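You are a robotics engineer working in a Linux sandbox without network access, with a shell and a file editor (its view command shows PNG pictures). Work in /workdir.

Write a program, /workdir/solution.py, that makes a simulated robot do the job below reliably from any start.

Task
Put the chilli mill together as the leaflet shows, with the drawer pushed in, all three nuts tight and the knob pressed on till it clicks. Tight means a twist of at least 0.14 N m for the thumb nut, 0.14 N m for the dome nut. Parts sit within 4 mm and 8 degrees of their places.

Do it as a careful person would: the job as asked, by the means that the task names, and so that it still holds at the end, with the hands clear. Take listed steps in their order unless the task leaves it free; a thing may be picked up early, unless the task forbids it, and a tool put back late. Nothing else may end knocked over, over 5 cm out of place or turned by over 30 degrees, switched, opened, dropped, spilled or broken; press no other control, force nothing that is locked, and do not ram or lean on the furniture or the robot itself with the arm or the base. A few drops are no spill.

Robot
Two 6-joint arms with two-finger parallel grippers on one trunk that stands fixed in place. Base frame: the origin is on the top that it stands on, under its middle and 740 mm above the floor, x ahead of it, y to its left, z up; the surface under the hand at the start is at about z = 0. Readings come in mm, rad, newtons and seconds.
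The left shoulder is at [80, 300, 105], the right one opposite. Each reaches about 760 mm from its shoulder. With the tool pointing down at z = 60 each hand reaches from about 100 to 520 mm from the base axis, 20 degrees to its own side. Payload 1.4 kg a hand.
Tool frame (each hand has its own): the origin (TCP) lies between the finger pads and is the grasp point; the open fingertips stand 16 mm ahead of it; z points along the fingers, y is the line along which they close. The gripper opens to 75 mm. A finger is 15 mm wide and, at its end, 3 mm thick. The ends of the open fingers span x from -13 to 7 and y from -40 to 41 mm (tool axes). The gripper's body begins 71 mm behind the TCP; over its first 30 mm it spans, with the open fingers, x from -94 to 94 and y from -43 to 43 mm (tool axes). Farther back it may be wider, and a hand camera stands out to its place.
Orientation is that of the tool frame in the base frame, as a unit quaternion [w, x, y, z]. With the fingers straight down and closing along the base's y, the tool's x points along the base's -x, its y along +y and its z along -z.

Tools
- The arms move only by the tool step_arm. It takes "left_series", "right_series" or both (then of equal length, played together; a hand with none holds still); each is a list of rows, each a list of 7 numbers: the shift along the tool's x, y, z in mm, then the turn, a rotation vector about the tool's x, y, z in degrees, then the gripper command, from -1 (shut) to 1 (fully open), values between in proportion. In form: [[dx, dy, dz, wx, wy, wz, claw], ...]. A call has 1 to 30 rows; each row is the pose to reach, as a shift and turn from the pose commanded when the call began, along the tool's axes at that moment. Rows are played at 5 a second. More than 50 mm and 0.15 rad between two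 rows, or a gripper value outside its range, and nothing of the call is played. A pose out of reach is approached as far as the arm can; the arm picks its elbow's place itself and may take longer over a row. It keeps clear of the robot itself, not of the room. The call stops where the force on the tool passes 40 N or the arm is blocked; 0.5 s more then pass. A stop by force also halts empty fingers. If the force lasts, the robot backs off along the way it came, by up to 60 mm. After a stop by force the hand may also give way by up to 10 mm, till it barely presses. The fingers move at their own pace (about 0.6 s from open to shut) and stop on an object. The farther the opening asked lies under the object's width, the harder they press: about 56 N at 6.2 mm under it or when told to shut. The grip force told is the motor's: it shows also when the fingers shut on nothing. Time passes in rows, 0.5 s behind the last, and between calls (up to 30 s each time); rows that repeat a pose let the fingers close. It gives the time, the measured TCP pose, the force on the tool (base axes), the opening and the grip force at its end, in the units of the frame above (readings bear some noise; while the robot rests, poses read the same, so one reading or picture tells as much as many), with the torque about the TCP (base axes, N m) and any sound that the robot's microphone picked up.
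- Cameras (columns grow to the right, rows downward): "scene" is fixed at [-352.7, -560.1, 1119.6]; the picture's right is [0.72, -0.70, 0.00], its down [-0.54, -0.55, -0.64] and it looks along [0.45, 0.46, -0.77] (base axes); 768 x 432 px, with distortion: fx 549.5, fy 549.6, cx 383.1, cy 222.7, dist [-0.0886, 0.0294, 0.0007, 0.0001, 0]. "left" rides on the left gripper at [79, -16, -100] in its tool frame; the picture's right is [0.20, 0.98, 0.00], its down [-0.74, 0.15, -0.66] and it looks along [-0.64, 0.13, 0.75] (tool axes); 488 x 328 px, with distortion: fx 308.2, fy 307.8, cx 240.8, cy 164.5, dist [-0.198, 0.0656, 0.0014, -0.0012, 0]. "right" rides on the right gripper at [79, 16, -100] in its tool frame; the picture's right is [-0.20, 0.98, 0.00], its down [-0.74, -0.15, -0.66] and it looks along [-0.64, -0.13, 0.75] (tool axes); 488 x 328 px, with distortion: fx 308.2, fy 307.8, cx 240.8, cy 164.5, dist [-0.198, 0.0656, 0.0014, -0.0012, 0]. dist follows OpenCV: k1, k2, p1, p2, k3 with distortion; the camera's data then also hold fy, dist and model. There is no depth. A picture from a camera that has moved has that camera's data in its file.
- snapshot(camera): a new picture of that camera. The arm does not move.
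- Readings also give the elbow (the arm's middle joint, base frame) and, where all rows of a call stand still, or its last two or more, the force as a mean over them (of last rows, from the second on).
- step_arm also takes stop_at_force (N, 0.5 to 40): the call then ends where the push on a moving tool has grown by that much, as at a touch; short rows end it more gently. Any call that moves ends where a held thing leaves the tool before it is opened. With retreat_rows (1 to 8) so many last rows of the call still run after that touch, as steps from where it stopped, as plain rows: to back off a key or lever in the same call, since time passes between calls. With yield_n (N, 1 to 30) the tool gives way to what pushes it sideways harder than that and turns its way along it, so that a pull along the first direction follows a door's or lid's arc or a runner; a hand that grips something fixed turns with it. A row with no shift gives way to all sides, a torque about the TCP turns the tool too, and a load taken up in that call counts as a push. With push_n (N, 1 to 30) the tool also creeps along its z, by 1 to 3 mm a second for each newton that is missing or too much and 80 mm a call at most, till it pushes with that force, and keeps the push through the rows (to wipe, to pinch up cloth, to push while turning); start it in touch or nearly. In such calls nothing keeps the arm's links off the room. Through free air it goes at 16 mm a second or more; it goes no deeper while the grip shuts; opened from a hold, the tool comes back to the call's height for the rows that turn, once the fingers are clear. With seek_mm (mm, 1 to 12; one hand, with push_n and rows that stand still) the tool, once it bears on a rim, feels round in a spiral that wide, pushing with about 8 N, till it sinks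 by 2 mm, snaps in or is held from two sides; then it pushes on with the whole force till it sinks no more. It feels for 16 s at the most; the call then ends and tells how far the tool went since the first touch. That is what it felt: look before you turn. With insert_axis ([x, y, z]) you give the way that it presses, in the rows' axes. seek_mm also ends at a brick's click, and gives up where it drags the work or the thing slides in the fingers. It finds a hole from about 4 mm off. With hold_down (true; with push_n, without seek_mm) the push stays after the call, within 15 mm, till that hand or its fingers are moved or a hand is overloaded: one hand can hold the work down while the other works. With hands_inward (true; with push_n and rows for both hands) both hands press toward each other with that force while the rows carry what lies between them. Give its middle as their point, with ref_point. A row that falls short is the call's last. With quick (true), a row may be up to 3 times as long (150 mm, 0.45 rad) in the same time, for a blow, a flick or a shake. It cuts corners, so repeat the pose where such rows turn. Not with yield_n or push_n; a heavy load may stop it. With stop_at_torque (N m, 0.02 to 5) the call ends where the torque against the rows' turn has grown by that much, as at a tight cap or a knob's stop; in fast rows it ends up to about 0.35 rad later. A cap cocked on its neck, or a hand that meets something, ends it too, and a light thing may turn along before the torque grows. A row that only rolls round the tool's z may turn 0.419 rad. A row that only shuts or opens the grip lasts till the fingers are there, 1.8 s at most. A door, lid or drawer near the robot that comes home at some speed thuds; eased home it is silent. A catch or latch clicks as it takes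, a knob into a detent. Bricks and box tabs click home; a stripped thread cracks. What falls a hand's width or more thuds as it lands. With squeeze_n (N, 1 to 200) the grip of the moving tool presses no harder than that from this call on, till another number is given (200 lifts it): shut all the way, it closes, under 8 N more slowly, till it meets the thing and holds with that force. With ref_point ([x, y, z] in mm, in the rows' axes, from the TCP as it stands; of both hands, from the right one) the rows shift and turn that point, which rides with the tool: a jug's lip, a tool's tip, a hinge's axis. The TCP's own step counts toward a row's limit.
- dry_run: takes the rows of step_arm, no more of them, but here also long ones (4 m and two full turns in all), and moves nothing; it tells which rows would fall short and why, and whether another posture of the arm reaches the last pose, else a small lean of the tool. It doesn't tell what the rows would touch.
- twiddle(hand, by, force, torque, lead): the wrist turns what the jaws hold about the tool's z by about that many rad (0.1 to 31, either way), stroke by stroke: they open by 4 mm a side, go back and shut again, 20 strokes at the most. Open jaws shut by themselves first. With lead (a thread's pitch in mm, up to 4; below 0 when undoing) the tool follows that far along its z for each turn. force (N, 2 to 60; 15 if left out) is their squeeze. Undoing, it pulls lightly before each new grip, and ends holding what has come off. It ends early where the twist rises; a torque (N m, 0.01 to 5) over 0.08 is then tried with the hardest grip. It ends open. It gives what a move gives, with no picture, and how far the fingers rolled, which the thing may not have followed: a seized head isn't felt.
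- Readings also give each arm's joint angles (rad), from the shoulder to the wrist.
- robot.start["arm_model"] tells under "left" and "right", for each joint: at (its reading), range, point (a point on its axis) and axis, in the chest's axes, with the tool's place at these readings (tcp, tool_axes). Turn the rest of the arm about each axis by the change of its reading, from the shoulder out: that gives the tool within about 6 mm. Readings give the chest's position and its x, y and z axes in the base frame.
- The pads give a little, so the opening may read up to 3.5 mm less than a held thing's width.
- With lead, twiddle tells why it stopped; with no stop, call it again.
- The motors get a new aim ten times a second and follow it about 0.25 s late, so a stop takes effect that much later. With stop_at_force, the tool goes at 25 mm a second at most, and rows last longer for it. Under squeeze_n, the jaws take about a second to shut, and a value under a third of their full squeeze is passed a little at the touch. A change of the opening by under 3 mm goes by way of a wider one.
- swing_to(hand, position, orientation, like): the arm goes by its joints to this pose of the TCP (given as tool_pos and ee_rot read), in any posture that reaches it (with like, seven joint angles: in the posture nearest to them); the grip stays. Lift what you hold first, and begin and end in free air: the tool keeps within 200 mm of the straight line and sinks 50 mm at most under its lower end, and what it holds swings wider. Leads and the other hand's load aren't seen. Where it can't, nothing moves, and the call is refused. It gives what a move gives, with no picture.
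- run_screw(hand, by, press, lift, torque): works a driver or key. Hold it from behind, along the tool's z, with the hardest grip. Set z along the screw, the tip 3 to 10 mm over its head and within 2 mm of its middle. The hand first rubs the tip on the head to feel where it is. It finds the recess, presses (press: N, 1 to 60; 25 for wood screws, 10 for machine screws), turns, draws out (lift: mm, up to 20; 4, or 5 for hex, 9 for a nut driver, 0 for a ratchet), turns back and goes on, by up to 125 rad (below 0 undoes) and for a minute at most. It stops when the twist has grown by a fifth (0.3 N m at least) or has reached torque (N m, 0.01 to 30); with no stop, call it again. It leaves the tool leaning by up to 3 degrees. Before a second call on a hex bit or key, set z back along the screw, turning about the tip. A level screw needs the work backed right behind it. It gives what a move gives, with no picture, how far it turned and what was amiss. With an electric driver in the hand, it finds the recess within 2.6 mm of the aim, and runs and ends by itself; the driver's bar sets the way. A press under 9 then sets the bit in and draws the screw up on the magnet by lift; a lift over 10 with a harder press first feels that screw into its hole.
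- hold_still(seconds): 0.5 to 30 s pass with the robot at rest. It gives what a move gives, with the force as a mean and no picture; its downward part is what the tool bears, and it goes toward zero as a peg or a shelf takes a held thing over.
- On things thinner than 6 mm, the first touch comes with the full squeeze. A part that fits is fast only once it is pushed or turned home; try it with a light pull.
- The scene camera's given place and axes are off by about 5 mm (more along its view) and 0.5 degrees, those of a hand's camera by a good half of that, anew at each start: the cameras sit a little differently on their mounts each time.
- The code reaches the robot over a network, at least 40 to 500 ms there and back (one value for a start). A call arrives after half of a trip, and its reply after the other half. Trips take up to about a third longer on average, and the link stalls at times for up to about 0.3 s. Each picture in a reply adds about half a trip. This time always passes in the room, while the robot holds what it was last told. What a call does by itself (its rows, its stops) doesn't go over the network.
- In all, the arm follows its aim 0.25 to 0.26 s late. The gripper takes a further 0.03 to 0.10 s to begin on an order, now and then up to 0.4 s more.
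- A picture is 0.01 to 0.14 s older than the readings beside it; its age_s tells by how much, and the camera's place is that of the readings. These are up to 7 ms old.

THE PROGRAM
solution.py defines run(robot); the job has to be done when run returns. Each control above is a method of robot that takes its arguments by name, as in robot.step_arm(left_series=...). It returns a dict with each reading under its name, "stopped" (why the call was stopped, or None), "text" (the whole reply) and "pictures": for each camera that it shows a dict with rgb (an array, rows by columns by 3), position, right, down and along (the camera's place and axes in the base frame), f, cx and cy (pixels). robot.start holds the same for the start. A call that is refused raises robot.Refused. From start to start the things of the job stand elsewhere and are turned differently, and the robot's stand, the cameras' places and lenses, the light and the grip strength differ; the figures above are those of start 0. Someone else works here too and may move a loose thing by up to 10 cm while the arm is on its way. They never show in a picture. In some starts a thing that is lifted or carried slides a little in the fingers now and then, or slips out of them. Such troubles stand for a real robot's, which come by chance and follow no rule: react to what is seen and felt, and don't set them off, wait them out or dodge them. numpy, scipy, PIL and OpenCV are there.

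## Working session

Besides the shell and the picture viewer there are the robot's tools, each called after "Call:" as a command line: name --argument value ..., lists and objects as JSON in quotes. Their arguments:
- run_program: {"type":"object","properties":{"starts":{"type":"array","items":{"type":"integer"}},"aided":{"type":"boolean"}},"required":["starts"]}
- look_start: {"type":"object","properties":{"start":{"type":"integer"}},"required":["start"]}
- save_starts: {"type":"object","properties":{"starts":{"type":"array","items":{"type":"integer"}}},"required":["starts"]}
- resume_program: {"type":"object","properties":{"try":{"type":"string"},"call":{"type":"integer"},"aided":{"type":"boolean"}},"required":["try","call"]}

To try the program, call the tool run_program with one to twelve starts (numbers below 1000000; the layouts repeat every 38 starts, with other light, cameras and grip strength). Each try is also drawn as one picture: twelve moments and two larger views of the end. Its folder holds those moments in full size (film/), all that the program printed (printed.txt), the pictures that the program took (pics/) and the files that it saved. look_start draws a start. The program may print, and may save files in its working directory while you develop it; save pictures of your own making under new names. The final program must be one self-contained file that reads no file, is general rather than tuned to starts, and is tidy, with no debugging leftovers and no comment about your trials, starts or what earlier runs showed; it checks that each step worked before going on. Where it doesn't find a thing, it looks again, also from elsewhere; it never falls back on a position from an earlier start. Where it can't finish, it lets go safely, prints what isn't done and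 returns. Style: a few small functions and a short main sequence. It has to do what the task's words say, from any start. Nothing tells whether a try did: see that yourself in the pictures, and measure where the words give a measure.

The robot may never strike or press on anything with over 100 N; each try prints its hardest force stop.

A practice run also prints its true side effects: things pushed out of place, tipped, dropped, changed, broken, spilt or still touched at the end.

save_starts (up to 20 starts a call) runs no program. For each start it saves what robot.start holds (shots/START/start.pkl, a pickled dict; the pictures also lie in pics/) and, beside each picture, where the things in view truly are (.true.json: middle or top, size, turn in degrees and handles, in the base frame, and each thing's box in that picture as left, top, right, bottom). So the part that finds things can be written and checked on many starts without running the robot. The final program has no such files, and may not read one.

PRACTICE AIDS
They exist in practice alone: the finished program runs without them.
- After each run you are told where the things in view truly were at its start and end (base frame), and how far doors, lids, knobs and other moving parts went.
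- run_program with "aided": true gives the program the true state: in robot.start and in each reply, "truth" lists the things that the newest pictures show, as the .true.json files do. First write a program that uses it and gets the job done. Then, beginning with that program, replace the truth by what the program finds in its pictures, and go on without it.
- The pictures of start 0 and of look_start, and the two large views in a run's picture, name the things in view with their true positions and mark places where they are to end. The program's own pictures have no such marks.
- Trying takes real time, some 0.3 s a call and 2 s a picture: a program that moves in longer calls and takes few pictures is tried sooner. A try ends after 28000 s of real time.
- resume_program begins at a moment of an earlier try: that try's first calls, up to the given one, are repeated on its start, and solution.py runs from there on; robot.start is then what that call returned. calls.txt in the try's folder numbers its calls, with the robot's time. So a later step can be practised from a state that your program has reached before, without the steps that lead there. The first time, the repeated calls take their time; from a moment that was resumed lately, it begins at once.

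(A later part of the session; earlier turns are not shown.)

```bash
cd /workdir/dev; cat src/80_fit.py
```

```text
# ---------------------------------------------------------------- fitting

@dataclass
class Gate:
    """A height over its seat at which a part may catch, and the way in which it is worked past that."""
    height: float
    way: object = None
    radius: float = 0
    tilt: float = 0
    turn: float = 0
    depth: float = 6        # how far it can go on below


@dataclass
class Seat:
    """Where a kind of part belongs in the case's frame, and what lies on its way there."""
    kind: Kind
    place: tuple
    gates: tuple = ()
    proud: float = 0        # how high it rests before it is screwed or pressed home
    hover: float = 5
    sight: object = None    # finds in a picture a seat that can move


def wobble(gate, above, attempt, skid):
    """Poses over the seat that come down on a gate and circle there, low side first, making up for the skid."""
    fall = np.arange(above, 2, -3)[1:]
    row = np.arange(-len(fall), 30)
    angle = row * np.pi / (5 if gate.tilt else 3)
    vigour = np.interp(row, (2, 6, 20, 28), (0, 0.6, 1, 0))
    radius = gate.radius * vigour * (1 + 0.2 * attempt)
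    turn = gate.turn * vigour * (1 + 0.7 * min(attempt, 2.4))
    tilt = gate.tilt * np.interp(row, (2, 5, 18, 27), (0, 1, 1, 0))
    x, y = np.outer(skid, np.interp(row, (0, 4, 22, 29), (0, -3, -3.5, 0))) + radius * [np.cos(angle), np.sin(angle)]
    z = np.r_[fall, np.interp(range(30), (0, 4, 22, 29), (1, -3.5, -4, -gate.depth - 3))]
    return move(x, y, gate.height + z, -tilt * np.sin(angle), tilt * np.cos(angle), turn * np.sin(row * np.pi / 7))


def corner_first(gate, above, attempt, skid):
    """Poses that dip one corner of a square into its pocket, drag it into the pocket's corner and set the square straight."""
    corner = np.where(skid < 0, -1, 1) * ((1, 1), (-1, -1), (1, 1), (1, -1), (-1, 1), (1, 1))[attempt]
    row = np.arange(30)
    pitch, roll = np.outer(corner * (1, -1), np.interp(row, (0, 2, 18, 24), (0, 1, 1, 0))) * gate.tilt
    x, y = (np.outer(corner, np.interp(row, (0, 2, 7, 17, 24, 29), (0, -1, -1, 2, 1.2, 0))) * gate.radius
            + np.outer(skid, np.interp(row, (6, 10, 24, 29), (0, -2, -3, 0))))
    z = np.interp(row, (0, 2, 7, 17, 24, 29), (above, 4, -2, -4.5, -7, -gate.depth - 3))
    yaw = gate.turn * np.interp(row, (9, 12, 22, 27), (0, 1, 1, 0)) * np.sin(row * np.pi / 4)
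    return move(x, y, gate.height + z, roll, pitch, yaw)


def work_down(bench, carry, seat):
    """Lower the load onto its seat through one gate after the other."""
    def height():
        return (inv(carry.goal) @ arm.load.pose)[2, 3]

    arm = carry.arm
    for gate, below in zip(seat.gates, [*(gate.height for gate in seat.gates[1:]), seat.proud]):
        first = gate is seat.gates[0]
        if not gate.way:
            align(bench, arm, carry.goal @ move(z=gate.height + 6), 2)
            continue
        for attempt in range(7):
            if height() < gate.height - np.clip((gate.height - below) / 2, 2.3, 5):
                break
            if attempt == 6:
                raise Trouble('the %s does not go down' % seat.kind.name)
            if seat.sight:
                align(bench, arm, carry.goal @ move(z=gate.height + seat.hover + 2), 3)
                carry.goal = frame(carry.goal[:3, :3], seat.sight(bench, look(bench, arm))[:3, 3])
            if attempt or first or height() > gate.height + 12:
                align(bench, arm, carry.goal @ move(z=gate.height + (seat.hover if first else 4)), 1)
            skid = (arm.skid(arm.load.pose[:3, 3]) @ carry.goal[:3, :3])[:2]
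            steer(arm, carry.goal @ gate.way(gate, height() - gate.height, attempt, skid))
            regard_load(bench, arm)


def bring(bench, seat, goal):
    """Fetch a part and lower it onto its seat; the hand still holds it."""
    rise = seat.gates[0].height + seat.hover + 6
    carry = fetch(bench, seat.kind, lifted(goal, rise))
    travel(bench, carry.arm, carry.goal @ move(z=rise + 14) @ inv(carry.arm.grip))
    check_grip(bench, carry)
    work_down(bench, carry, seat)
    return carry


def on_seat(part, seat):
    off = untwist(inv(seat) @ part.pose)
    return norm(off[:3]) < (3 if part.kind is KNOB else 3.5) and norm(off[3:5]) < 6


def confirm(bench, part, seat, views=()):
    """Count a loose part as fitted if one of two pictures shows it at the pose of its seat."""
    part.pose, views = seat, list(views)
    for index in range(2):
        views += [close_look(bench, part.middle, views)] if index == len(views) else []
        pose, part.pose = part.pose, seat
        if not track(bench, views[index], part, 2):
            part.pose = pose
        elif on_seat(part, seat):
            bench.loose.remove(part)
            bench.fitted.append(part)
            part.pose = part.pose if part.kind is CRANK else seat
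            return part
    if part.pose is seat:
        bench.forget(part)
    raise Trouble('the %s is not on its seat' % part.kind.name)


def retrace(bench, seat, goal):
    """Look for a part that was lost over its seat, where it may lie or hang on a gate."""
    for part in list(bench.lost):
        if part.kind is seat.kind and norm((part.pose - goal)[:2, 3]) < 30:
            view = close_look(bench, Thing(part.shape, goal).middle)
            heights = goal[2, 3] + np.array([0, seat.proud, *(gate.height for gate in seat.gates)])
            pose, fit = max((fit_thing(view, Thing(part.shape, guess, part.kind), spread(2, 2, 2, 3, 3, 8), bench.things())
                             for guess in move(*goal[:2, 3], heights, yaw=heading(part.pose))), key=lambda option: option[1].support)
            if fit.support > 0.42:
                part.pose = pose
                bench.lost.remove(part)
                bench.loose.append(part)


def fit_part(bench, seat):
    """Put a part on its seat, unless a mishap has left it there."""
    goal = bench.case.pose @ move(*seat.place)
    retrace(bench, seat, goal)
    for part in locate(bench, seat.kind):
        turn = heading(part.pose) - wrap(heading(part.pose) - heading(goal), 360 / part.kind.symmetry)
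        place = move(*goal[:2, 3], np.clip(part.pose[2, 3], goal[2, 3], goal[2, 3] + seat.proud), yaw=turn)
        if on_seat(part, place):
            return confirm(bench, part, place)
    carry = bring(bench, seat, goal)
    part = carry.arm.load
    let_go(bench, carry.arm)
    return confirm(bench, part, carry.goal @ move(z=seat.proud), [look(bench, carry.arm)])


def clear_lane(bench):
    """Set aside what stands in the drawer's way."""
    lane = Thing(DRAWER_LANE, bench.case.pose)
    for _ in range(10):
        parts = [part for part in bench.loose
                 if part.kind is not DRAWER and lane.distance(apply(part.pose, part.shape.points)).min() < 0]
        if not parts:
            return
        part, carry = choose(bench, parts, lifted(bench.case.pose @ move(z=170)), aside=True)
        if approach(bench, part, carry):
            take(bench, part, carry)
            set_down(bench, carry.arm, carry.goal)
        search(bench, lambda: part.kind not in bench.missing())
    raise Trouble("the drawer's way is not free")


def slide_in(bench, arm, home):
    """Set the drawer's rear end on the ledge, put one corner into the case and then the other."""
    rear = move(65)
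    mouth = home @ move(-25)
    for side in (-1, 1, -1, 1):
        row = np.arange(30)
        x = np.interp(row, (0, 3, 9, 17, 22, 29), (-14, -12, -1, 3, 10, 28))
        y = np.interp(row, (9, 16, 20, 26), (-6, 4, 4, 0)) * side
        z = np.interp(row, (0, 4, 20, 29), (4, -2.5, -2, 0.5))
        yaw = np.interp(row, (15, 22), (-11, 0)) * side + np.interp(row, (19, 22, 29), (0, 2.5, 0)) * (-1) ** row
        poses = mouth @ move(x, y, z, yaw=yaw) @ move(pitch=np.interp(row, (16, 24), (3, 0))) @ inv(rear)
        align(bench, arm, poses[0], 1.5)
        steer(arm, poses)
        regard_load(bench, arm)
        if (inv(mouth) @ arm.load.pose @ rear)[0, 3] > 15:
            return
    raise Trouble('the drawer does not go in')


def push_home(bench, drawer, home):
    """Push the drawer in by its pull with shut fingers."""
    start, end = (pose @ move(-66) for pose in (drawer.pose @ move(-3), home @ move(8)))
    tools, own = grips(PULL)
    side, *grip = cheapest(bench.stance_costs(PULL, [end, start, move(z=30) @ start], without(bench.obstacles(), drawer), own))
    arm, tool = bench.arms[side], tools[tuple(grip)]
    arm.set_opening(0)
    travel(bench, arm, move(z=30) @ start @ tool)
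    look(bench, arm)
    arm.settle(arm.line(start @ tool))
    arm.follow(arm.line(end @ move(4) @ tool, 25))
    arm.follow(arm.line(move(z=10) @ end @ move(-20) @ tool))


def fit_drawer(bench, seat):
    home = bench.case.pose @ move(*seat.place)
    drawer = locate(bench, DRAWER)[0]
    if norm((inv(home) @ drawer.pose)[:3, 3] - (-35, 0, 0)) > 45 or abs((drawer.pose - home)[2, 3]) > 7:
        clear_lane(bench)
        carry = fetch(bench, DRAWER, home @ move([-64, -103, -103, -104], [0, 18, -18, 0], [0, 5, 5, 20], yaw=[0, -11, 11, 0]))
        arm, drawer = carry.arm, carry.arm.load
        travel(bench, arm, home @ move(-104, 0, 20) @ inv(arm.grip))
        check_grip(bench, carry)
        slide_in(bench, arm, home)
        let_go(bench, arm)
        track(bench, look(bench, arm), drawer, 3)
    push_home(bench, drawer, home)
    drawer.pose = home
    if not track(bench, close_look(bench, apply(home, np.array([[-45, 0, 22]]))[0]), drawer, 3):
        bench.forget(drawer)
        raise Trouble('the drawer is not seen in the case')
    if (inv(home) @ drawer.pose)[0, 3] < -2.5:
        raise Trouble('the drawer is not pushed in')
    drawer.pose = home
    bench.loose.remove(drawer)
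    bench.fitted.append(drawer)


def best_stroke(bench, kind, pose, obstacles):
    """The arm and the tool poses, in the nut's frame, of the longest clockwise turn that there is room for."""
    tools, own = grips(kind)
    costs = bench.stance_costs(kind, [pose] * 3, obstacles, 1.5 * own)
    costs[[bool(arm.load) for arm in bench.arms]] += BLOCKED
    worst = np.maximum.accumulate([np.roll(costs, steps, 1) for steps in range(19)])
    steps, side, *grip = cheapest(worst + 80 / (np.arange(19) + 0.01)[:, None, None, None, None])
    if worst[(steps, side, *grip)] >= BLOCKED or steps < 3:
        raise Trouble('there is no room to turn the %s' % kind.name)
    return bench.arms[side], move(yaw=-np.linspace(0, 10 * steps, steps // 2 + 2)) @ tools[tuple(grip)]


def stroke(arm, turn, width):
    """Open, swing back, grip lightly and turn along these joint rows."""
    back = turn[np.argmin(norm(turn - arm.read, axis=1))::-1]
    aims = arm.ahead(np.concatenate([[arm.read], back, [turn[0]] * 4, turn[1:]]))
    claws = np.where(np.arange(len(aims)) < len(back) + 3, 2 * (width + 9) / OPEN - 1, -1)
    return arm.command(aims, claws, squeeze_n=14, quick=True)


def nut_height(bench, arm, nut, goal):
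    """How far over its seat a new picture shows the nut."""
    bench.fitted.remove(nut)
    view = look(bench, arm)
    pose, fit = fit_thing(view, nut, spread(1, 1, 1.5, 0.5, 0.5, 1), bench.things())
    bench.fitted.append(nut)
    if fit.support > 0.3:
        nut.pose = goal @ move(z=(inv(goal) @ pose)[2, 3])
    return (inv(goal) @ nut.pose)[2, 3]


def screw_down(bench, nut, goal):
    """Run a nut down in light, quick strokes, then tighten it till two slow ones in a row meet the torque."""
    arm, tools = best_stroke(bench, nut.kind, goal, without(bench.obstacles(), nut))
    height, width = (inv(goal) @ nut.pose)[2, 3], nut.kind.width
    arm.set_opening(width + 14)
    travel(bench, arm, goal @ move(z=height + 15) @ tools[0] @ move(z=-25))
    look(bench, arm)
    arm.settle(arm.line(goal @ move(z=height) @ tools[0]))
    for count in range(90):
        reply = stroke(arm, arm.nearest(goal @ move(z=height - 0.3) @ tools), width)
        if count % 2 or height < 2.5 or reply['stopped']:
            height = nut_height(bench, arm, nut, goal)
        if height < 1.2 or not arm.holds(nut.kind):
            break
    angles = np.arange(2, min((len(tools) - 2) * 20, 110), 3.0)
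    tight = 0
    for _ in range(16):
        pose = goal @ move(z=max(height - 0.3, 0))
        turn = arm.nearest(pose @ tools)
        arm.set_opening(width + 10)
        arm.follow(turn[np.argmin(norm(turn - arm.read, axis=1))::-1])
        height = nut_height(bench, arm, nut, goal)
        arm.settle(arm.line(pose @ tools[0]))
        arm.set_opening(0, squeeze_n=200)
        if not arm.holds(nut.kind):
            break
        reply = arm.follow(arm.nearest(pose @ move(yaw=-angles) @ tools[0]), stop_at_torque=0.25)
        tight = tight + 1 if reply['stopped'] and arm.holds(nut.kind) else 0
        if tight == 2:
            break
    let_go(bench, arm)
    if tight < 2 or nut_height(bench, arm, nut, goal) > 2.5:
        raise Trouble('the %s does not get tight' % nut.kind.name)


def fitted_at(bench, seat):
    """The part on a seat, fitted now if it is not there yet."""
    place = bench.case.pose @ move(*seat.place)
    there = [part for part in bench.fitted if part.kind is seat.kind and norm((part.pose - place)[:3, 3]) < 15]
    return there[0] if there else fit_part(bench, seat)


def fit_thumb_nut(bench, seat):
    screw_down(bench, fitted_at(bench, seat), bench.case.pose @ move(*seat.place))


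def crank_pin(bench):
    """The crank, and the seat of the knob on its pin."""
    crank = next(part for part in bench.fitted if part.kind is CRANK)
    x, y, _ = apply(crank.pose, np.array([(0, -78.1, 25.9)]))[0]
    return crank, move(x, y, bench.case.pose[2, 3] + CRANK_HEIGHT + 5.7, yaw=heading(crank.pose))


def sight_crank(bench, view):
    """Find in a picture how the crank stands, since it turns at a touch; give the seat on its pin."""
    crank, hub = crank_pin(bench)[0], bench.case.pose @ move(z=CRANK_HEIGHT)
    prior, others, last, best = spread(1.5, 1.5, 1.5, 2, 2, 6), without(bench.things(), crank), heading(crank.pose), 7
    for guess in move(*hub[:3, 3], yaw=last + np.arange(0, 360, 15)):
        pose, fit = fit_thing(view, Thing(CRANK.shape, guess, CRANK), prior, others, hub)
        fit.support += 0.17 * (abs(wrap(heading(pose) - last)) < 15)
        if fit.evidence > best:
            best, crank.pose = fit.evidence, pose
    return crank_pin(bench)[1]


def fit_dome_nut(bench, seat):
    """The spindle turns freely, so the right hand holds the crank while the left one screws."""
    nut, goal = fitted_at(bench, seat), bench.case.pose @ move(*seat.place)
    (crank, pin), (tools, own), holder = crank_pin(bench), grips(CRANK_PIN), bench.arms[1]
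    turning = [Thing(HAND, goal @ move(z=20, yaw=yaw) @ move(pitch=150)) for yaw in (-20, -90)]
    costs = bench.stance_costs(CRANK_PIN, [pin], without(bench.obstacles(), crank) + turning, own, dip=-0.3)[1]
    if costs.min() >= BLOCKED:
        raise Trouble('the crank cannot be held')
    tool = tools[cheapest(costs)]
    holder.set_opening(30)
    travel(bench, holder, move(z=15) @ pin @ tool @ move(z=-30))
    holder.settle(holder.line(sight_crank(bench, look(bench, holder)) @ tool))
    holder.set_opening(0, squeeze_n=200)
    holder.load, holder.grip = crank, inv(holder.tool) @ crank.pose
    if not 3 < holder.opening < 16:
        raise Trouble('the crank cannot be held')
    screw_down(bench, nut, goal)
    let_go(bench, holder)
    sight_crank(bench, look(bench, holder))


def press(arm, force):
    """Press the load straight down with a force, then ease off."""
    here = arm.read
    strain = arm.strain(here, arm.load.pose[:3, 3], (0, 0, -force))
    shares = np.array([0.3, 0.6, 0.8, 1, 1, 1, 0.5, 0])[:, None]
    return arm.command(here + shares * strain + arm.lead(here, shares * np.clip(strain / 0.01, -1, 1)))


def press_home(bench, arm, goal):
    """Press the knob on till it is heard to snap and seen to be home."""
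    for force in (6, 12, 18, 22):
        if lean(arm.load.pose) > 10:
            break
        press(arm, force)
        regard_load(bench, arm)
        if bench.has_snapped() and (arm.load.pose - goal)[2, 3] < 3:
            return
    raise Trouble('the knob does not click')


def turn_crank(bench, arm, place):
    """Bring the knob in the hand to its place: that turns the crank as in the leaflet and sets the spindle straight."""
    crank, axis = crank_pin(bench)[0], bench.case.pose
    for _ in range(5):
        knob = arm.load.pose
        x, y = (inv(axis) @ knob)[:2, 3]
        angle = np.degrees(np.arctan2(x, -y))
        crank.pose = axis @ move(z=(crank.pose - axis)[2, 3], yaw=angle)
        if norm((knob - place)[:3, 3] * (1, 0.8, 0.6)) < 1.2:
            return
        share = np.linspace(0, 1, int(abs(angle) / 1.5) + 3)
        arc = (axis @ move(yaw=-angle * share) @ inv(axis) @ knob)[:, :3, 3]
        arc += np.outer(share, place[:3, 3] - arc[-1])
        arm.settle(arm.nearest(move(*(arc - knob[:3, 3]).T) @ arm.tool, arm.grip[:3, 3]))
        regard_load(bench, arm)


def fit_knob(bench, seat):
    """Put the knob on its pin, or grip it there if a mishap has left it so; press it on and set the crank."""
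    goal = crank_pin(bench)[1]
    retrace(bench, seat, goal)
    knob = locate(bench, KNOB)[0]
    if norm((knob.pose - goal)[:3, 3]) < 12:
        _, carry = choose(bench, [knob], lifted(goal))
        if not approach(bench, knob, carry):
            raise Trouble('the knob is not on its pin')
        grasp(bench, knob, carry)
    else:
        bench.sounds.clear()
        carry = bring(bench, seat, goal)
    arm, knob, place = carry.arm, carry.arm.load, bench.case.pose @ move(*seat.place)
    try:
        press_home(bench, arm, goal)
        bench.unsteady = CRANK, KNOB, SPINDLE, LID, SPACER, DOME
        turn_crank(bench, arm, place)
    finally:
        if bench.has_snapped():
            let_go(bench, arm)
    confirm(bench, knob, place @ move(yaw=heading(knob.pose)), [look(bench, arm)])
```

```bash
cd /workdir/dev; cat harness.py exp.py again.py un.py pm.py cs.py; cat devsolution.txt; ls /workdir/runs | tail -30; ls /workdir/runs/026_start200 | head -30
```

```text
import os,sys,pickle,time,io
import numpy as np, cv2
import mill
np.set_printoptions(precision=2,suppress=True,linewidth=170)
class Rec:
    def __init__(s,robot,n0=0):
        s._r=robot; s.start=robot.start; s.Refused=robot.Refused; s.n=n0; s.f=open('log.pkl','wb'); s.t0=time.time(); s.c0=time.process_time(); s.sim=robot.start.get('time',0); s.pic=None; s.out=open('out.txt','w',buffering=1)
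        pickle.dump(('start',{},robot.start,0),s.f); os.makedirs('ov',exist_ok=True)
    def __getattr__(s,n):
        f=getattr(s._r,n)
        def g(**k):
            flush(); t=time.time(); r=f(**k); s.n+=1; s.sim=r.get('time',s.sim); s.last=r
            q=dict(r)
            if 'pictures' in q: q['pictures']={c:{a:(b if a!='rgb' else cv2.imencode('.png',b)[1]) for a,b in p.items()} for c,p in q['pictures'].items()}
            pickle.dump((n,k,q,time.time()-t),s.f); s.f.flush()
            if r.get('stopped'): log('STOP',n,r['stopped'])
            ex=extra(r)
            if ex and n!='snapshot': log('  text:',ex)
            return r
        return g
def extra(r):
    return ' | '.join(l for l in r.get('text','').split('\n') if l and not l.startswith(('left_','right_','time:','chest','head pan','left joints','right joints','stops so far','every row is')))[:400]
def load(p):
    out=[]
    with open(p+'/log.pkl','rb') as f:
        while True:
            try: e=pickle.load(f)
            except (EOFError,pickle.UnpicklingError): return out
            for q in e[2].get('pictures',{}).values():
                if q['rgb'].ndim<3: q['rgb']=cv2.imdecode(q['rgb'],1)
            out.append(e)
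R=None; OV={}
def log(*a):
    if R is None: print(*a)
    else: print('[%d %.0fs]'%(R.n,R.sim),*[('%.2f'%x if isinstance(x,float) else x) for x in a],file=R.out)
def flush():
    for v,n,items in OV.values(): cv2.imwrite('ov/%03d.jpg'%n,overlay(v,items),[1,88])
    OV.clear()
def overlay(v,items,k=2):
    im=cv2.resize((255*(v.rgb[...,::-1]/255)**.75).astype(np.uint8),None,fx=k,fy=k,interpolation=cv2.INTER_CUBIC)
    for uv,s in items:
        for p in ((uv+.5)*k-.5).round().astype(int):
            if 0<=p[0]<im.shape[1] and 0<=p[1]<im.shape[0]: im[p[1],p[0]]=(0,255,0) if s>.3 else (0,0,255)
    return im[::-1,::-1] if v.size[0]<600 else im
def mark(view,pts,s=1):
    OV.setdefault(id(view),(view,R.n if R else 0,[]))[2].append((view.pixels(pts),s))
_fit=mill.fit_edges
QUIET=[False]
def fit_edges(view,edges,pivot,prior,guesses=2,start=None):
    f=_fit(view,edges,pivot,prior,guesses,start)
    if R and len(edges) and not QUIET[0] and (start is not None or sys._getframe(1).f_code.co_name!='fit_thing'):
        mark(view,mill.apply(pivot@mill.twist(f.twist)@mill.inv(pivot),edges[:,0]),f.support)
    return f
mill.fit_edges=fit_edges
def named():
    d={k:v for k,v in vars(mill).items() if isinstance(v,(mill.Shape,mill.Kind))}
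    d.update({k+'.shape':v.shape for k,v in d.items() if isinstance(v,mill.Kind)}); return d
def save(name,obj):
    ids={id(v):k for k,v in named().items()}
    class P(pickle.Pickler):
        def persistent_id(s,o): return 'robot' if o is R else ids.get(id(o))
    with open('ck_%s.pkl'%name,'wb') as f: pickle.dump(R.n,f); P(f).dump(obj)
    log('CHECKPOINT',name)
def restore(path,robot=None):
    class U(pickle.Unpickler):
        def persistent_load(s,k): return robot or R if k=='robot' else named()[k]
    with open(path,'rb') as f:
        n=pickle.load(f)
        if R: R.n=n
        return U(f).load()
def begin(robot):
    global R; R=Rec(robot); return R
def end():
    flush(); print('calls',R.n,'sim %.0f real %.0f cpu %.0f'%(R.sim,time.time()-R.t0,time.process_time()-R.c0))
def trace(*names):
    """log calls of mill functions"""
    def wrapf(n,f):
        def g(*a,**k):
            r=f(*a,**k); log(n,[x.kind.name for x in a if isinstance(x,mill.Thing) and x.kind],'->',r if not isinstance(r,mill.Carry) else '%s %.1f tilt %.0f az %.0f'%(r.arm.side,r.cost,180-mill.lean(r.tool),np.degrees(np.arctan2(*(-(r.goal@r.tool)[1::-1,0]))))); return r
        return g
    for n in names: setattr(mill,n,wrapf(n,getattr(mill,n)))
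_ft=mill.fit_thing
def fit_thing(view,thing,*a,**k):
    p,f=_ft(view,thing,*a,**k)
    if not QUIET[0]: log('   fit',thing.kind.name if thing.kind else '','s%d l%d'%(100*f.support,f.length),f.twist,'at',p[:3,3],'lean %.1f yaw %.1f'%(mill.lean(p),mill.heading(p)))
    return p,f
mill.fit_thing=fit_thing
_sight=mill.Arm.sight
def sight(s,*a,**k):
    f=_sight(s,*a,**k)
    if f.length: log('   sight',s.side,'s%d l%d'%(100*f.support,f.length),f.twist)
    return f
mill.Arm.sight=sight
def state(a,tag=''):
    r=R.last; log(tag,'tcp',a.tool[:3,3],'w',a.opening,'F',np.array(r.get(a.side+'_contact_force',[])),'T',np.array(r.get(a.side+'_wrist_torque',[])),*(('load',a.load.pose[:3,3],'lean %.1f'%mill.lean(a.load.pose)) if a.load else ()))
def truth(name):
    for t in R.last.get('truth',[]):
        if name in t['name']: log('   TRUTH',t['name'],t['centre'],t['yaw'],t['tilt'])
_settle=mill.Arm.settle
def settle(s,path,*a,**k):
    n=R.n; r=_settle(s,path,*a,**k); log('     settle',R.n-n,'miss',(s.forward(s.read)-s.forward(path[-1]))[:3,3],'slack %.2f'%s.slack(s.read).min(),'STICK' if r else ''); return r
mill.Arm.settle=settle
START=int(os.getcwd().split('start')[-1].split('_')[0]) if 'runs/' in os.getcwd() else None
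import harness as H; from harness import log,state
import traceback,time
H.trace('plan','approach')
from truth import *
TRUE={}
def tru(*names):
    return ' '.join('%s%s y%d t%d'%(t['name'].split()[-1],np.array(t['centre']),t['yaw'],t['tilt']) for t in H.R.last.get('truth',[]) if (not names or any(n in t['name'] for n in names)) and t['name'] in NAMES and (t['centre'][2]>65 or names and names[0] in t['name']))
def spy(name,after=None,before=None,quiet=False):
    f=getattr(mill,name)
    def g(*a,**k):
        if before: before(*a)
        q=H.QUIET[0]; H.QUIET[0]=q or quiet
        try: r=f(*a,**k)
        finally: H.QUIET[0]=q
        if after: after(r,*a)
        return r
    g.__name__=name; setattr(mill,name,g); mill.STEPS=tuple((g if s is f else s,seat) for s,seat in mill.STEPS)
def desc(p): return '%s %s lean %.0f'%(p.kind.name,p.middle.round(),lean(p.pose))
def recog(r,b,v,bare,*a):
    for p in b.loose: H.mark(v,v.edges([p],b.things())[:,0])
    for s in r: H.mark(v,s+np.random.randn(200,3)*2,0)
    log('recognise',len(r),'left; missing',[k.name for k in b.missing()])
spy('find_mill',lambda r,b: log('MILL',untwist(b.case.pose)),quiet=True)
spy('recognise',recog,quiet=True)
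spy('identify',lambda r,b,v,s,t: log('   identify',s.round(),t,'->',desc(r[0]),'%.2f'%r[1]) if r[1]>.4 else 0,quiet=True)
spy('close_look',before=lambda b,p,*a: log('close_look',p.round()))
spy('search',lambda r,b,d: log('SEARCHED',[desc(p) for p in b.loose],'missing',[k.name for k in b.missing()]))
spy('nut_height',lambda r,b,a,n,g: log('HEIGHT %.1f'%r,tru('nut','crank')))
spy('stroke',lambda r,a,t,w: log('   stroke T',np.array(r[a.side+'_wrist_torque']),'w',a.opening))
spy('best_stroke',lambda r,*a: log('best_stroke',r[0].side,len(r[1]),'tilt %.0f'%(180-lean(r[1][0]))))
spy('regard_load',lambda r,b,a: log('  load',a.load.kind.name,untwist(inv(b.case.pose)@a.load.pose),tru(a.load.kind.name.split()[-1],'spindle')))
spy('press',lambda r,a,F: log('press',F,r[a.side+'_contact_force']))

spy('let_go',lambda r,b,a: log('let go',a.tool[:3,3]))
spy('confirm',lambda r,b,*a: log('CONFIRMED',r.kind.name,tru()))

spy('track',lambda r,b,v,p,s: log('  NOT TRACKED',p.kind.name) if not r else 0)
LIMIT=[1e9]
def attempt(b,f,*a):
    name=f.__name__
    if a and isinstance(a[0],Seat): i=[s for _,s in mill.STEPS].index(a[0]); name='%d %s'%(i,a[0].kind.name); H.save(str(i) if not os.path.exists('ck_%d.pkl'%i) else '%d_%d'%(i,H.R.n),b)
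    if H.R.sim>LIMIT[0] and f.__name__!='make_room': raise Over
    log('STEP',name)
    try: f(b,*a); log('DONE',name); return True
    except Trouble as e:
        log('TROUBLE',e); print(name,':',e)
        try: mill.recover(b)
        except Trouble as e: log('TROUBLE in recover',e); print('recover:',e)
mill.attempt=attempt
import os
def main(robot,limit=1e9,ck=None,first=0,last=99):
    R=H.begin(robot); LIMIT[0]=limit
    try:
        if not ck: mill.STEPS=mill.STEPS[:last+1]; mill.run(R)
        else:
            b=H.restore(ck)
            for f,seat in mill.STEPS[first:last+1]:
                if not any(attempt(b,f,seat) or (attempt(b,mill.inspect,[s for _,s in mill.STEPS].index(seat)) and False) for _ in range(3)): break
            for a in b.arms: mill.make_room(b,a)
    except Over: print('OVER TIME')
    except Exception: log(traceback.format_exc()); print(traceback.format_exc()[-600:])
    finally: H.end()

def light(v):
    import copy
    w=copy.copy(v); w.rgb=np.uint8(v.rgb); w.smooth=None
    for k in ('gradients','grain'): w.__dict__.pop(k,0)
    return w
def keep(b,views,part): H.save('v%d'%H.R.n,(b,[light(v) for v in views],part,H.R.last.get('truth',[])))
def said(r,b,views,part):
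    t=Thing(part.shape,r[0],part.kind); log('LIKELIEST',desc(part),'->',desc(t),'%.2f'%r[1],'| TRUE',true_of(part.kind,t.middle))
    for v in views: H.mark(v,v.edges([t])[:,0])
def true_of(kind,near):
    ts=[t for t in H.R.last.get('truth',[]) if t['name'] in NAMES and NAMES[t['name']][0] is kind]
    t=min(ts,key=lambda t: norm(t['centre']-near),default=None)
    return t and (t['centre'],t['tilt'])
spy('likeliest',said,before=keep,quiet=True)
def chaos(robot,limit):
    R=H.begin(robot); rng=np.random.default_rng(H.START); b=Bench(R); res=[]
    try:
        attempt(b,mill.survey)
        seats=[s for _,s in mill.STEPS[:5]+mill.STEPS[6:]]; w=np.array([1,1.5,2,1,2.5,1.5,1.5,2,3,3.]); order=rng.choice(10,10,False,w/w.sum())
        for i in order:
            if R.sim>limit: break
            seat=seats[i]; kind=seat.kind; goal=b.case.pose@move(*seat.place); rise=seat.gates[0].height+seat.hover+6 if seat.gates else 0
            way=lifted(goal,rise) if seat.gates else goal@move([-64,-103,-103],[0,18,-18],[0,5,5],yaw=[0,-11,11]); st={}
            def over(c): return (c.goal@move(z=rise+14) if seat.gates else goal@move(-104,0,20))@inv(c.arm.grip)
            def drop(b):
                c=mill.fetch(b,kind,way); a=c.arm; mill.make_room(b,a); path=b.route(a,a.nearest(over(c))); aims=a.ahead(path); k=int(rng.uniform(0,.75)*len(path))
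                a.command(aims[:k+3],np.where(np.arange(len(aims[:k+3]))<k,-1,min(2*(kind.width+14)/OPEN-1,1))); log('DROPPED',kind.name,a.tool[:3,3]); st['dropped']=R.sim
                a.set_opening(0); mill.regard_load(b,a)
            def again(b):
                if kind is NUT and len([p for p in b.loose if p.kind is NUT])==1 and not st.get('both'): st['both']=1; mill.search(b,lambda: NUT not in b.missing())
                keepoff=[p for p in b.loose if p in before and p.kind is kind]
                for p in keepoff: p.kind=CRANK_PIN
                try: c=mill.fetch(b,kind,way)
                finally:
                    for p in keepoff: p.kind=kind
                mill.travel(b,c.arm,over(c)); mill.check_grip(b,c); st['tilt']=true_of(kind,c.arm.load.middle); st['t']=R.sim; mill.put_by(b,c.arm,0)
            H.save('c%d'%R.n,b)
            for _ in range(2):
                if 'dropped' not in st: attempt(b,drop)
            before=list(b.loose)
            for n in range(4):
                if 'tilt' not in st and R.sim-st.get('dropped',0)<420: attempt(b,again)
            r='%s %s n%d %ds'%(kind.name,'FAIL' if 'tilt' not in st else 'ok' if st['tilt'] and st['tilt'][1]<12 else 'WRONG %s'%(st['tilt'],),n,st.get('t',R.sim)-st.get('dropped',0)); log('RESULT',r); print('RESULT',r)
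    except Exception: log(traceback.format_exc()); print(traceback.format_exc()[-600:])
    finally: H.end()
"""replay a logged run from a checkpoint; at(run,ck,hook) """
from cases import *
class Stop(Exception): pass
class Play:
    Refused=type('Refused',(Exception,),{})
    def __init__(s,L,n): s.L=L; s.n=n; s.start=L[0][2]; s.until=10**9
    def __getattr__(s,name):
        if name.startswith('__'): raise AttributeError
        def g(**k):
            if s.n>=s.until: raise Stop
            s.n+=1; e=s.L[s.n]; assert e[0]==name,(s.n,e[0],name); decode(s.L,s.n); return e[2]
        return g
def at(run,ck,until=10**9):
    d=rundir(run); L=log_of(d); f=d+'/ck_%s.pkl'%ck; R=Play(L,pickle.load(open(f,'rb'))); R.until=until; b=H.restore(f,R)
    mill.Arm.settle=H._settle; H.log=lambda *a:0; H.QUIET[0]=True
    return b,R,STEPS[int(str(ck).split('_')[0])]
"""rebuild arm postures of an unaided run from its pictures"""
from p import *
from pm import pics
import json,cv2,harness as H
np.set_printoptions(precision=2,suppress=True,linewidth=200)
def picture(f):
    j=json.load(open(f[:-3]+'json')); j['rgb']=cv2.imread(f)[...,::-1]; return j
def setup(run,steps):
    s=int(run.split('_')[1]); b=bench(s%38)
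    for f,seat in STEPS[:steps]:
        ps=[p for p in b.loose if p.kind is seat.kind]
        if ps: b.loose.remove(ps[0])
        b.fitted.append(Thing(seat.kind.shape,b.case.pose@move(*seat.place),seat.kind))
    for a in b.arms: a.read=a.parked
    return b
def posture(b,run,n):
    f=[p for p in pics(run) if p[0]==n][0][2]; a=b.arms['right' in f]; v=View(picture(f)); a.read=a.inverse(v.pose@inv(a.stated_mount)); return a,v
NAME={id(v):k for k,v in H.named().items()}
def why(s,arm,path):
    points, radii, room = arm.balls(path, arm.opening); by={}
    for t in without(s.obstacles()+arm.twin.body(),arm.load):
        g=(t.distance(points)-radii); 
        if g.min()<25: i=np.unravel_index(g.argmin(),g.shape); by[NAME.get(id(t.shape))]=(round(g.min()),int(i[0]),int(i[1]))
    return by
"""pm.py run lo hi : montage of the program's pictures between calls; prints camera places"""
import sys,glob,json,os,cv2,numpy as np
def pics(run):
    d='/workdir/runs/%s_start%s'%tuple(run.split('_'))
    calls=[l.split() for l in open(d+'/calls.txt')]; sn=[(int(c[0]),float(c[1])) for c in calls if c[3]=='snapshot']
    fs=sorted((f for f in glob.glob(d+'/pics/*.png') if not os.path.basename(f).startswith('000')),key=lambda f:int(os.path.basename(f).split('_')[0]))
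    assert len(fs)==len(sn),(len(fs),len(sn))
    return [(n,t,f) for (n,t),f in zip(sn,fs)]
if __name__=='__main__':
    run=sys.argv[1]; sel=[]
    for a in sys.argv[2:]:
        lo,hi=(map(int,a.split('-')) if '-' in a else (int(a),)*2); sel+=[p for p in pics(run) if lo<=p[0]<=hi]
    ims=[]
    for n,t,f in sel:
        im=cv2.imread(f); j=json.load(open(f[:-3]+'json')); im=np.uint8(255*(im/255)**.75)
        im=cv2.resize(im[::-1,::-1] if 'scene' not in f else im,(488,328)).copy()
        cv2.putText(im,'%d %.0fs %s %s'%(n,t,f.split('_')[-1][0],np.round(j['position']).astype(int)),(4,16),0,.5,(0,255,255),1); ims.append(im)
    k=3 if len(ims)<=9 else 4
    ims+=[ims[0]*0]*(-len(ims)%k); m=np.vstack([np.hstack(ims[i:i+k]) for i in range(0,len(ims),k)])
    cv2.imwrite('/tmp/a.png',m if k==3 else cv2.resize(m,None,fx=.8,fy=.8,interpolation=cv2.INTER_AREA))
import sys
for run in sys.argv[1:]:
    d='/workdir/runs/%s_start%s'%tuple(run.split('_')); C=[l.split() for l in open(d+'/calls.txt')]; s=''
    for i,c in enumerate(C):
        if i%50==0: s+=' [%s %.0fs]'%(c[0],float(c[1]))
        s+={'step_arm':'.','snapshot':'o','dry_run':'d','swing_to':'W'}[c[3]]
    print(run,s)
import sys; sys.path.insert(0,'/workdir/dev')
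from exp import *
def run(robot): main(robot,limit=2400)
024_start131
024_start137
024_start139
024_start146
024_start148
024_start150
025_start160
025_start163
025_start169
025_start170
025_start171
025_start178
025_start179
025_start180
025_start181
025_start183
025_start186
025_start188
026_start190
026_start191
026_start192
026_start193
026_start194
026_start195
026_start196
026_start197
026_start198
026_start199
026_start200
026_start201
calls.txt
film
film.png
pics
printed.txt
solution.py
```

```bash
cd /workdir/runs; for s in 194 195 199 200; do echo "== $s"; cat 026_start$s/printed.txt | head -60; done; sed -n 225,240p 026_start200/calls.txt | cut -c1-300;  sed -n 510,530p 026_start200/calls.txt | cut -c1-300
```

```text
== 194
the left arm was stopped on its way
the hand does not get to the crank
no grip on the crank leads to its place
no grip on the dome nut leads to its place
no grip on the dome nut leads to its place
no grip on the dome nut leads to its place
no grip on the dome nut leads to its place
no grip on the dome nut leads to its place
no grip on the dome nut leads to its place
the dome nut is not found
the dome nut is not found
not done: dome nut, knob
== 195
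the left arm was stopped on its way
the spindle has slid in the fingers
no grip on the crank leads to its place
the left arm does not get to its place
the mill is put together
== 199
the spindle does not go down
the left arm was stopped on its way
the dome nut is not found
the left arm does not get to its place
no grip on the dome nut leads to its place
the fingers do not close on the dome nut
no grip on the dome nut leads to its place
no grip on the dome nut leads to its place
the dome nut is not found
no grip on the dome nut leads to its place
not done: dome nut, knob
== 200
the left arm was stopped on its way
the thumb nut is not in the fingers
the thumb nut is not found
the thumb nut is not in the fingers
no grip on the thumb nut leads to its place
no grip on the thumb nut leads to its place
no grip on the thumb nut leads to its place
no grip on the thumb nut leads to its place
no grip on the thumb nut leads to its place
not done: thumb nut, lid, spacer ring, crank, dome nut, knob
225 347.3 s step_arm
226 348.3 s step_arm
227 349.2 s step_arm
228 350.2 s step_arm
229 351.2 s step_arm
230 351.3 s snapshot
231 352.5 s step_arm
232 354.1 s step_arm
233 354.1 s snapshot
234 356.6 s step_arm
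235 357.4 s swing_to
236 358.4 s step_arm
237 360.0 s step_arm
238 360.8 s swing_to
239 361.8 s step_arm
240 365.9 s step_arm
510 966.3 s snapshot
511 972.0 s step_arm
512 972.1 s snapshot
513 976.0 s step_arm
514 976.1 s snapshot
515 981.1 s step_arm
516 987.2 s step_arm
517 987.2 s snapshot
518 993.3 s step_arm
519 996.3 s step_arm
520 996.4 s snapshot
521 1004.1 s step_arm
522 1007.0 s step_arm
523 1012.4 s step_arm
524 1012.5 s snapshot
525 1016.5 s step_arm
526 1020.9 s step_arm
527 1021.0 s snapshot
528 1024.3 s step_arm
529 1024.4 s snapshot
530 1028.5 s step_arm
```

Call:
save_starts --starts '[194,195,199,200,191,192]'

```text
shots/194: start.pkl, pics/000_scene.true.json, pics/000_right.true.json, pics/000_left.true.json
shots/195: start.pkl, pics/000_scene.true.json, pics/000_right.true.json, pics/000_left.true.json
shots/199: start.pkl, pics/000_scene.true.json, pics/000_right.true.json, pics/000_left.true.json
shots/200: start.pkl, pics/000_scene.true.json, pics/000_right.true.json, pics/000_left.true.json
shots/191: start.pkl, pics/000_scene.true.json, pics/000_right.true.json, pics/000_left.true.json
shots/192: start.pkl, pics/000_scene.true.json, pics/000_right.true.json, pics/000_left.true.json
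```

```bash
cd /workdir/dev; python cs.py 026_194 026_199 026_195 026_200; cat p.py cases.py truth.py
```

```text
026_194  [1 1s]W..W..o..o..o..o.o.o.odd..o....o..o.W..ddddd...o.. [51 137s]..o..o.o.o..o..o..o.......odddd..o..o..o.o.....o.o [101 213s]......o..o..odddd..o..o..o.o...o..o......o......o. [151 280s].o..odddd..o...o...o..o.o......o....o..o..o..oW... [201 345s]o.dddd..o..o..o..o.o....o..o..o..o.....o..o..o..o. [251 454s].o..o..o..o.o.o.o.o..o......o......o......W..o.... [301 562s]W..o..o.oW...o.dddd..o...o..o.o..o..o..o...o...... [351 650s]..o..o..o..o..o..o..o.o.o.o.o..o.......o.......o.. [401 804s].W..o...W..o.ddddW..o..o.o.o.odddd..o...o..o..o.o. [451 886s].o..o..o..o..odd..o....o..o.o..o...odddd..o.o..... [501 961s].o..o.o......o..o..o..o.dd..o...o......o.......o.. [551 1030s].....o..W...o.o...o.ddddddddddddddddddd..odd..o... [601 1178s].o.o..o..o..o...o..o.o.dddd..o.....o..o.o......o.. [651 1256s]o..o..odddd..o..o.o.o..o.o.o.o..o..o.o.o.o.o.o..o. [701 1388s].o.o.o.o..o..o.o.o..o.o.o.o..o.o.o..o..o.o.o.o.o.o [751 1547s]..o..o.o.o.o.o.o.o.o.o..o..o.o.o.o..o..o..o..o.o.o [801 1683s].o..o.o.o..o..o.o.o.o.o..o..o.o..o..o.o.o.o.o.o.o. [851 1826s]o.o.o.o.o.o.o.o.o.o..o..o.o.o..o.o.o.o..o.o.o.o..o [901 1974s]..o.o..o.o.o.o.o..o.o..o.o..o.o.o..o.o..o.o..o.o.o [951 2118s]..o.o.o..o..o.o..o.o.o.o.o.o.o..o.o..o.o.o.o.o..o. [1001 2259s]o..o.o.o..o..o.o..o.o.o..o..o.o..o.o..o..o..o..o.o [1051 2418s]..o.o.o.o.o..o.o..o.o.o..o..o.o..o..o.o.o..o.o.o.o [1101 2563s]..o.o.o..o.o..o.o.o..o..o.o..o.o..o..o..o.o..o..o. [1151 2723s]o.o.o.
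026_199  [1 1s]W..W..o..o..o.o..o.o.o..o..o.o..o.o..o.o.o.o.o.o.. [51 199s]o.o.o.o.o.o.o.o..o.odd.o.o.odd.o...o.o.o..o.o....o [101 339s]...oddddd..o.o..o..o.o..o.o..o..o...o......odddd.. [151 422s]o..o..o.o......o......o......o.o..o......o..o..o.. [201 516s]o....o.o...o..o..o...o..o......o..o..o.o...o..o.o. [251 635s]o..o..o..o..o.o..o.o..o.o..o.o.o.o.o.odddd..o..o.. [301 780s]o.o..o..o......o..o..odd..o...o.o..o.o......o...od [351 858s]ddd...o..o..o.o......o......o....o..o..o.dddd.o... [401 934s]o..o.o....o......o......o..o..odddd..o...o..o.o... [451 1011s]...o......o......o......o..o..o....o........o..o.. [501 1107s]o..o..o..o..o..o.o.o.o..o...........o.....W..o...W [551 1240s]..o.ddddW..o.....o..o.o...o..o..o..o......o..o..o. [601 1347s].o..o..o..o.o.o.o.o.o..o.......o....W..o........W. [651 1472s].o.ddddW..o..o...odddd..o..o...o..o.o..o......o..o [701 1554s]..o..o..o.dddd..o......o..o..o.W....o.o.o.odddd..o [751 1645s]..o..o.o......o......o..o..o..o.ddddW..o..o.o..o.o [801 1720s]......o......o..o..o..o.dddd..o..o.o.o.o.o...o..o. [851 1823s]o..o..o.o..o..o.o..o.o..o..o..o..o..o.o..o.o.o.o.. [901 2008s].o..o.o..o.o..o..o.o.o..o.o.o..o.o.o.o..o.o.o.o.o. [951 2170s]o.o.o..o..o.o..o..o..o.o..o.o.odddd..o...o......o. [1001 2284s].W..W...o.dddd..o..o.o.o.o.o.o.o.o.o.o.o.o.o.o..o. [1051 2419s].o..o.o.o..o.o..o..o.o.o.o.o.o.o..o..o.o..o..o.o.. [1101 2568s]o..o..o.o.o..o.o..o..o..o.o..o.o.o.o..o.o..o..o.o. [1151 2765s]o..o.o.o.o..o.o.o.o.odd..odd..o......o..o.....o... [1201 2901s]o.o.o.o.o.o.o.o.o.o.o.o..o..o.o..o...o.o..o.o.o.o. [1251 3071s]o..o.o.o..o.o.o..o.o..o.o..o..o.o..o..o.o..o.o..o. [1301 3234s].o.o..o.o.o..o.o..o.o.o..o.o..o..o.o..o.o..o.o..o. [1351 3383s]o..o.o.o.o.o.
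026_195  [1 1s]W..W..o..o..o.o.o..o..o.o..o..oddddd.o....o..o.W.. [51 123s]..o.o.oddddd..o....o..o.o..o..o..oW...o.........o. [101 218s]dddd..o.o..o..o..o....o...odddd..o...o..o.o......o [151 276s]......o..o..odddd..o...o..o.o..o......o..o..o.dddd [201 344s].o..o..o.o...o..o..o..odddd..o...o..o.o....o..o..o [251 411s]...o.....o..o..o..o..o..o..o.o.o.o.o.o..o......... [301 557s]o...W..o...W..o.ddddW..o..o..o.o....o.o..o..o..o.. [351 631s]....o..o..o..o..o..o..o..o.o.o.o.o..o.......o..... [401 765s]......o....W..o.....W..odddd..o.o..o.o......o..... [451 833s].o....o..o..o..o..o..oW...o.dddd..o...o.o..o.o...o [501 928s]..o..o..o..o.o..odd..o..W.ddW..o..o..o.o.o...o..o. [551 1032s]...o.dddd..o..o..o.o......o...o..o..o..o.dddd..o.. [601 1121s]..W.W.W.W.W.oW...o..o.o......o......o..o..o...o... [651 1182s]...o....o..o..o..o..o..o..o..o..o..o..o.o.o.o.o.o. [701 1324s].o..........o.....o......o....W..o......W..oW..o.d [751 1414s]ddd..o..o..o.o.oo..o..o.o......o..o.
026_200  [1 1s]W..W..o..o..o..o.o.o..o.o.o.o.o.o..odd.o....o..o.o [51 131s]...o...oddddd..o.o..o.o..o..o..o..o........odddd.. [101 198s]o...o..o.o..o......o..o..odddd..o...o..o.o......o. [151 262s].....o..o..o..odddd.o.o...o......o.o..o.o....o.... [201 320s].o..o..odddd..o......o.......o..o.W..W...o.o.dddd. [251 390s].o....o.o....o......o..o.o.o..o..o..o.....o..o..o. [301 474s].o..o..o..o..o..o.o.o.o.o.o..o.........o......o... [351 601s].W..o...W..o..o.o.o.o.o.oW...o..o..o.o..o.o..o.o.o [401 711s]dd..odd.o..o.o......o.o..o.o.o..o..o.o..o.o..o.o.. [451 811s]o.o..o.o.o.o.o.o..o.o.o.o..o.o..o..o.o.o..o..o.o.. [501 942s]o.o..o.o.o.o.o..o..o...o..o.o.odd..o...o......o.o. [551 1070s]o.o.o.o.o.o..o.o.o..o..o.o..o.o..o.o..o.o.o.o.o.o. [601 1219s].o.o.o..o..o.o..o.o..o.o..o.o.o.o.o.o..o.o.o..o..o [651 1350s].o..o.o..o.o..o.o.o.o.
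import sys; sys.path.insert(0,'/workdir/dev')
from replay import *
import pickle,time
def way(b,seat):
    G=b.case.pose@move(*seat.place)
    return G@move([-64,-103,-103,-104],[0,18,-18,0],[0,5,5,20],yaw=[0,-11,11,0]) if seat.kind is DRAWER else lifted(G,seat.gates[0].height+seat.hover+6)
def after(b,p,G):
    a=lean(G); h=unit(np.cross((0,0,1),G[:3,2])); f=0 if a<=p.kind.tipping else 90 if abs(a-90)<16 else a; m=apply(G,p.shape.middle)[0]
    return b.resting(p.shape,move(*m)@twist([0,0,0,*(f-a)*h])@move(*-m)@G)
def bench(s):
    if s>=100: d=rundir('019_%d'%(s-100)); return H.restore(d+'/ck_0.pkl',Fake(pickle.load(open(d+'/log.pkl','rb'))[2]))
    b=Bench(Fake(pickle.load(open(f'/workdir/shots/{s}/start.pkl','rb')))); from_truth(b,shot_truth(s)); return b
if __name__=='__main__':
  for s in map(int,sys.argv[1:]):
    b=bench(s); out=[]; t=time.time()
    for f,seat in STEPS:
        kind=seat.kind; ps=[p for p in b.loose if p.kind is kind]; G=b.case.pose@move(*seat.place)
        if not ps: out.append('-'); b.fitted.append(Thing(kind.shape,G,kind)); continue
        p=ps[0]; txt=kind.name[:3]
        try:
            for k in range(3):
                c=plan(b,p,way(b,seat)); txt+=' %s%.0f/%d'%(c.arm.side[0],c.cost,180-lean(c.tool))
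                if c.final and c.cost<BLOCKED: break
                txt+='s%d>%d'%(lean(c.skew),lean(c.goal)); p.pose=after(b,p,c.goal)
                if c.cost>=BLOCKED: raise Trouble
        except Trouble: txt+=' XXX'
        if not(c.final and c.cost<3 and k==0): out.append(txt)
        b.loose.remove(p); p.pose=G; b.fitted.append(p)
    print(s,'%.0fs'%(time.time()-t),' | '.join(out),flush=True)
"""collect close views of loose parts with their true tilt"""
from replay import *
import pickle,re
class Cam(Fake):
    Refused=Exception
    def snapshot(s,camera): return s.rep
def cks(d):
    out=[]
    for f in glob.glob(d+'/ck_*.pkl'): out.append((pickle.load(open(f,'rb')),f))
    return sorted(out)
def upgrade(b):
    b.vain_looks=0; b.hints=[]
    for a in b.arms:
        if not hasattr(a,'parked'): a.parked=a.nearest(move(*a.base, yaw=55 * np.sign(a.base[1])) @ move(170, 0, 250, pitch=160))
        a.refusals=getattr(a,"refusals",[])
    b.unsteady=CRANK,KNOB; b.dish=Thing(DISH,b.board.pose@DISH_BY_BOARD)
    return b
def view_at(d,L,n):
    R=Cam(L[0][2]); ck=cks(d); b=H.restore(([f for m,f in ck if m<=n] or [ck[0][1]])[-1],R); b=upgrade(b[0] if isinstance(b,tuple) else b)
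    for name,k,rep,_ in L[max(0,n-12):n+1]:
        for a in b.arms:
            if a.side+'_ee_rot' in rep:
                a.read=a.inverse(frame(Rotation.from_quat(np.roll(rep[a.side+'_ee_rot'],-1)).as_matrix(),rep[a.side+'_tool_pos'])); a.opening=rep[a.side+'_width']
    R.rep=L[n][2]; a=b.arms[L[n][1]['camera']=='right']; a.load=None
    return b,a,look(b,a)
def log_of(d):
    out=[]
    with open(d+'/log.pkl','rb') as f:
        while True:
            try: out.append(pickle.load(f))
            except Exception: return out
def decode(L,n):
    for q in L[n][2].get('pictures',{}).values():
        if q['rgb'].ndim<3: q['rgb']=cv2.imdecode(q['rgb'],1)
if __name__=='__main__':
  H.log=lambda *a:0; os.makedirs('/tmp/cases',exist_ok=True); os.chdir('/tmp/cases')
  for d in sys.argv[1:]:
    if not cks(d): continue
    L=log_of(d); txt=open(d+'/out.txt').read(); ns=set(); tag=d.split('/')[-1].replace('start','')
    for m in re.finditer(r'\[(\d+) \d+s\] approach',txt):
        n=int(m[1])
        while L[n][0]!='snapshot': n-=1
        ns.add(n)
    for m in re.finditer(r'\[(\d+) \d+s\] close_look',txt):
        n=int(m[1])+1
        while n<len(L) and L[n][0]!='snapshot': n+=1
        if n<len(L): ns.add(n)
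    for n in sorted(ns):
        if L[n][1]['camera']=='scene': continue
        pic=L[n][2]['pictures'][L[n][1]['camera']]; eye=np.array(pic['position']); T=L[n][2].get('truth',[])
        ts=[t for t in T if t['name'] in NAMES and norm(t['centre']-eye)<260 and (t['centre'][2]<50 or t['tilt']>20 or t['name']=='burr spindle' and t['centre'][2]<80) and unit(t['centre']-eye)@pic['along']>.9]
        if not ts: continue
        decode(L,n); b,a,v=view_at(d,L,n)
        case=[t for e in L[:40] for t in e[2].get('truth',[]) if t['name']=='mill case'][0]
        off=b.case.pose[:3,3]-np.array(case['centre'])-(5.5,0,-49)
        v.rgb=None; v.__dict__.pop('gradients',0); v.__dict__.pop('grain',0); v.smooth=np.float16(v.smooth)
        for t in ts: H.save('%s_%d_%s_t%d'%(tag,n,t['name'].replace(' ','-'),t['tilt']),None) if 0 else None
        b.robot=None
        for x in b.arms: x.robot=None
        H.R=type('R',(),{'n':0})(); H.save('%s_%d'%(tag,n),(b,v,ts,off)); H.R=None
import json,glob,numpy as np
import mill; from mill import *
NAMES={'burr ring':(RING,(0,0,9)),'burr spindle':(SPINDLE,(0,0,61)),'crank knob':(KNOB,(0,0,18)),'dome nut':(DOME,(0,0,10)),'hopper lid':(LID,(0,0,10.5)),'mill crank':(CRANK,(0,-37.5,13)),'mill drawer':(DRAWER,(5.6,0,21)),'mill hopper':(HOPPER,(0,0,29)),'spacer ring':(SPACER,(0,0,5.5)),'thumb nut':(NUT,(0,0,7.5))}
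def shot_truth(s):
    out=[]
    for f in sorted(glob.glob(f'/workdir/shots/{s}/pics/*.true.json')):
        out+=json.load(open(f))['things']
    return out
def from_truth(b,truth):
    seen=set(); b.loose=[]
    for t in truth:
        key=(t['name'],*np.round(t['centre']))
        if key in seen: continue
        seen.add(key); P=move(*t['centre'],yaw=wrap(t['yaw']+90))
        if t['name']=='mill case': b.case=Thing(CASE,P@move(5.5,0,-49))
        elif 'board' in t['name']: b.board=Thing(BOARD,P@move(z=-5)); b.dish=Thing(DISH,b.board.pose@DISH_BY_BOARD)
        elif t['name'] in NAMES:
            k,c=NAMES[t['name']]
            if t.get('tilt'): P=move(*t['centre'])@move(pitch=-t['tilt'])@move(yaw=wrap(t['yaw']+90))
            b.loose.append(Thing(k.shape,P@move(*-np.array(c)),k))
```

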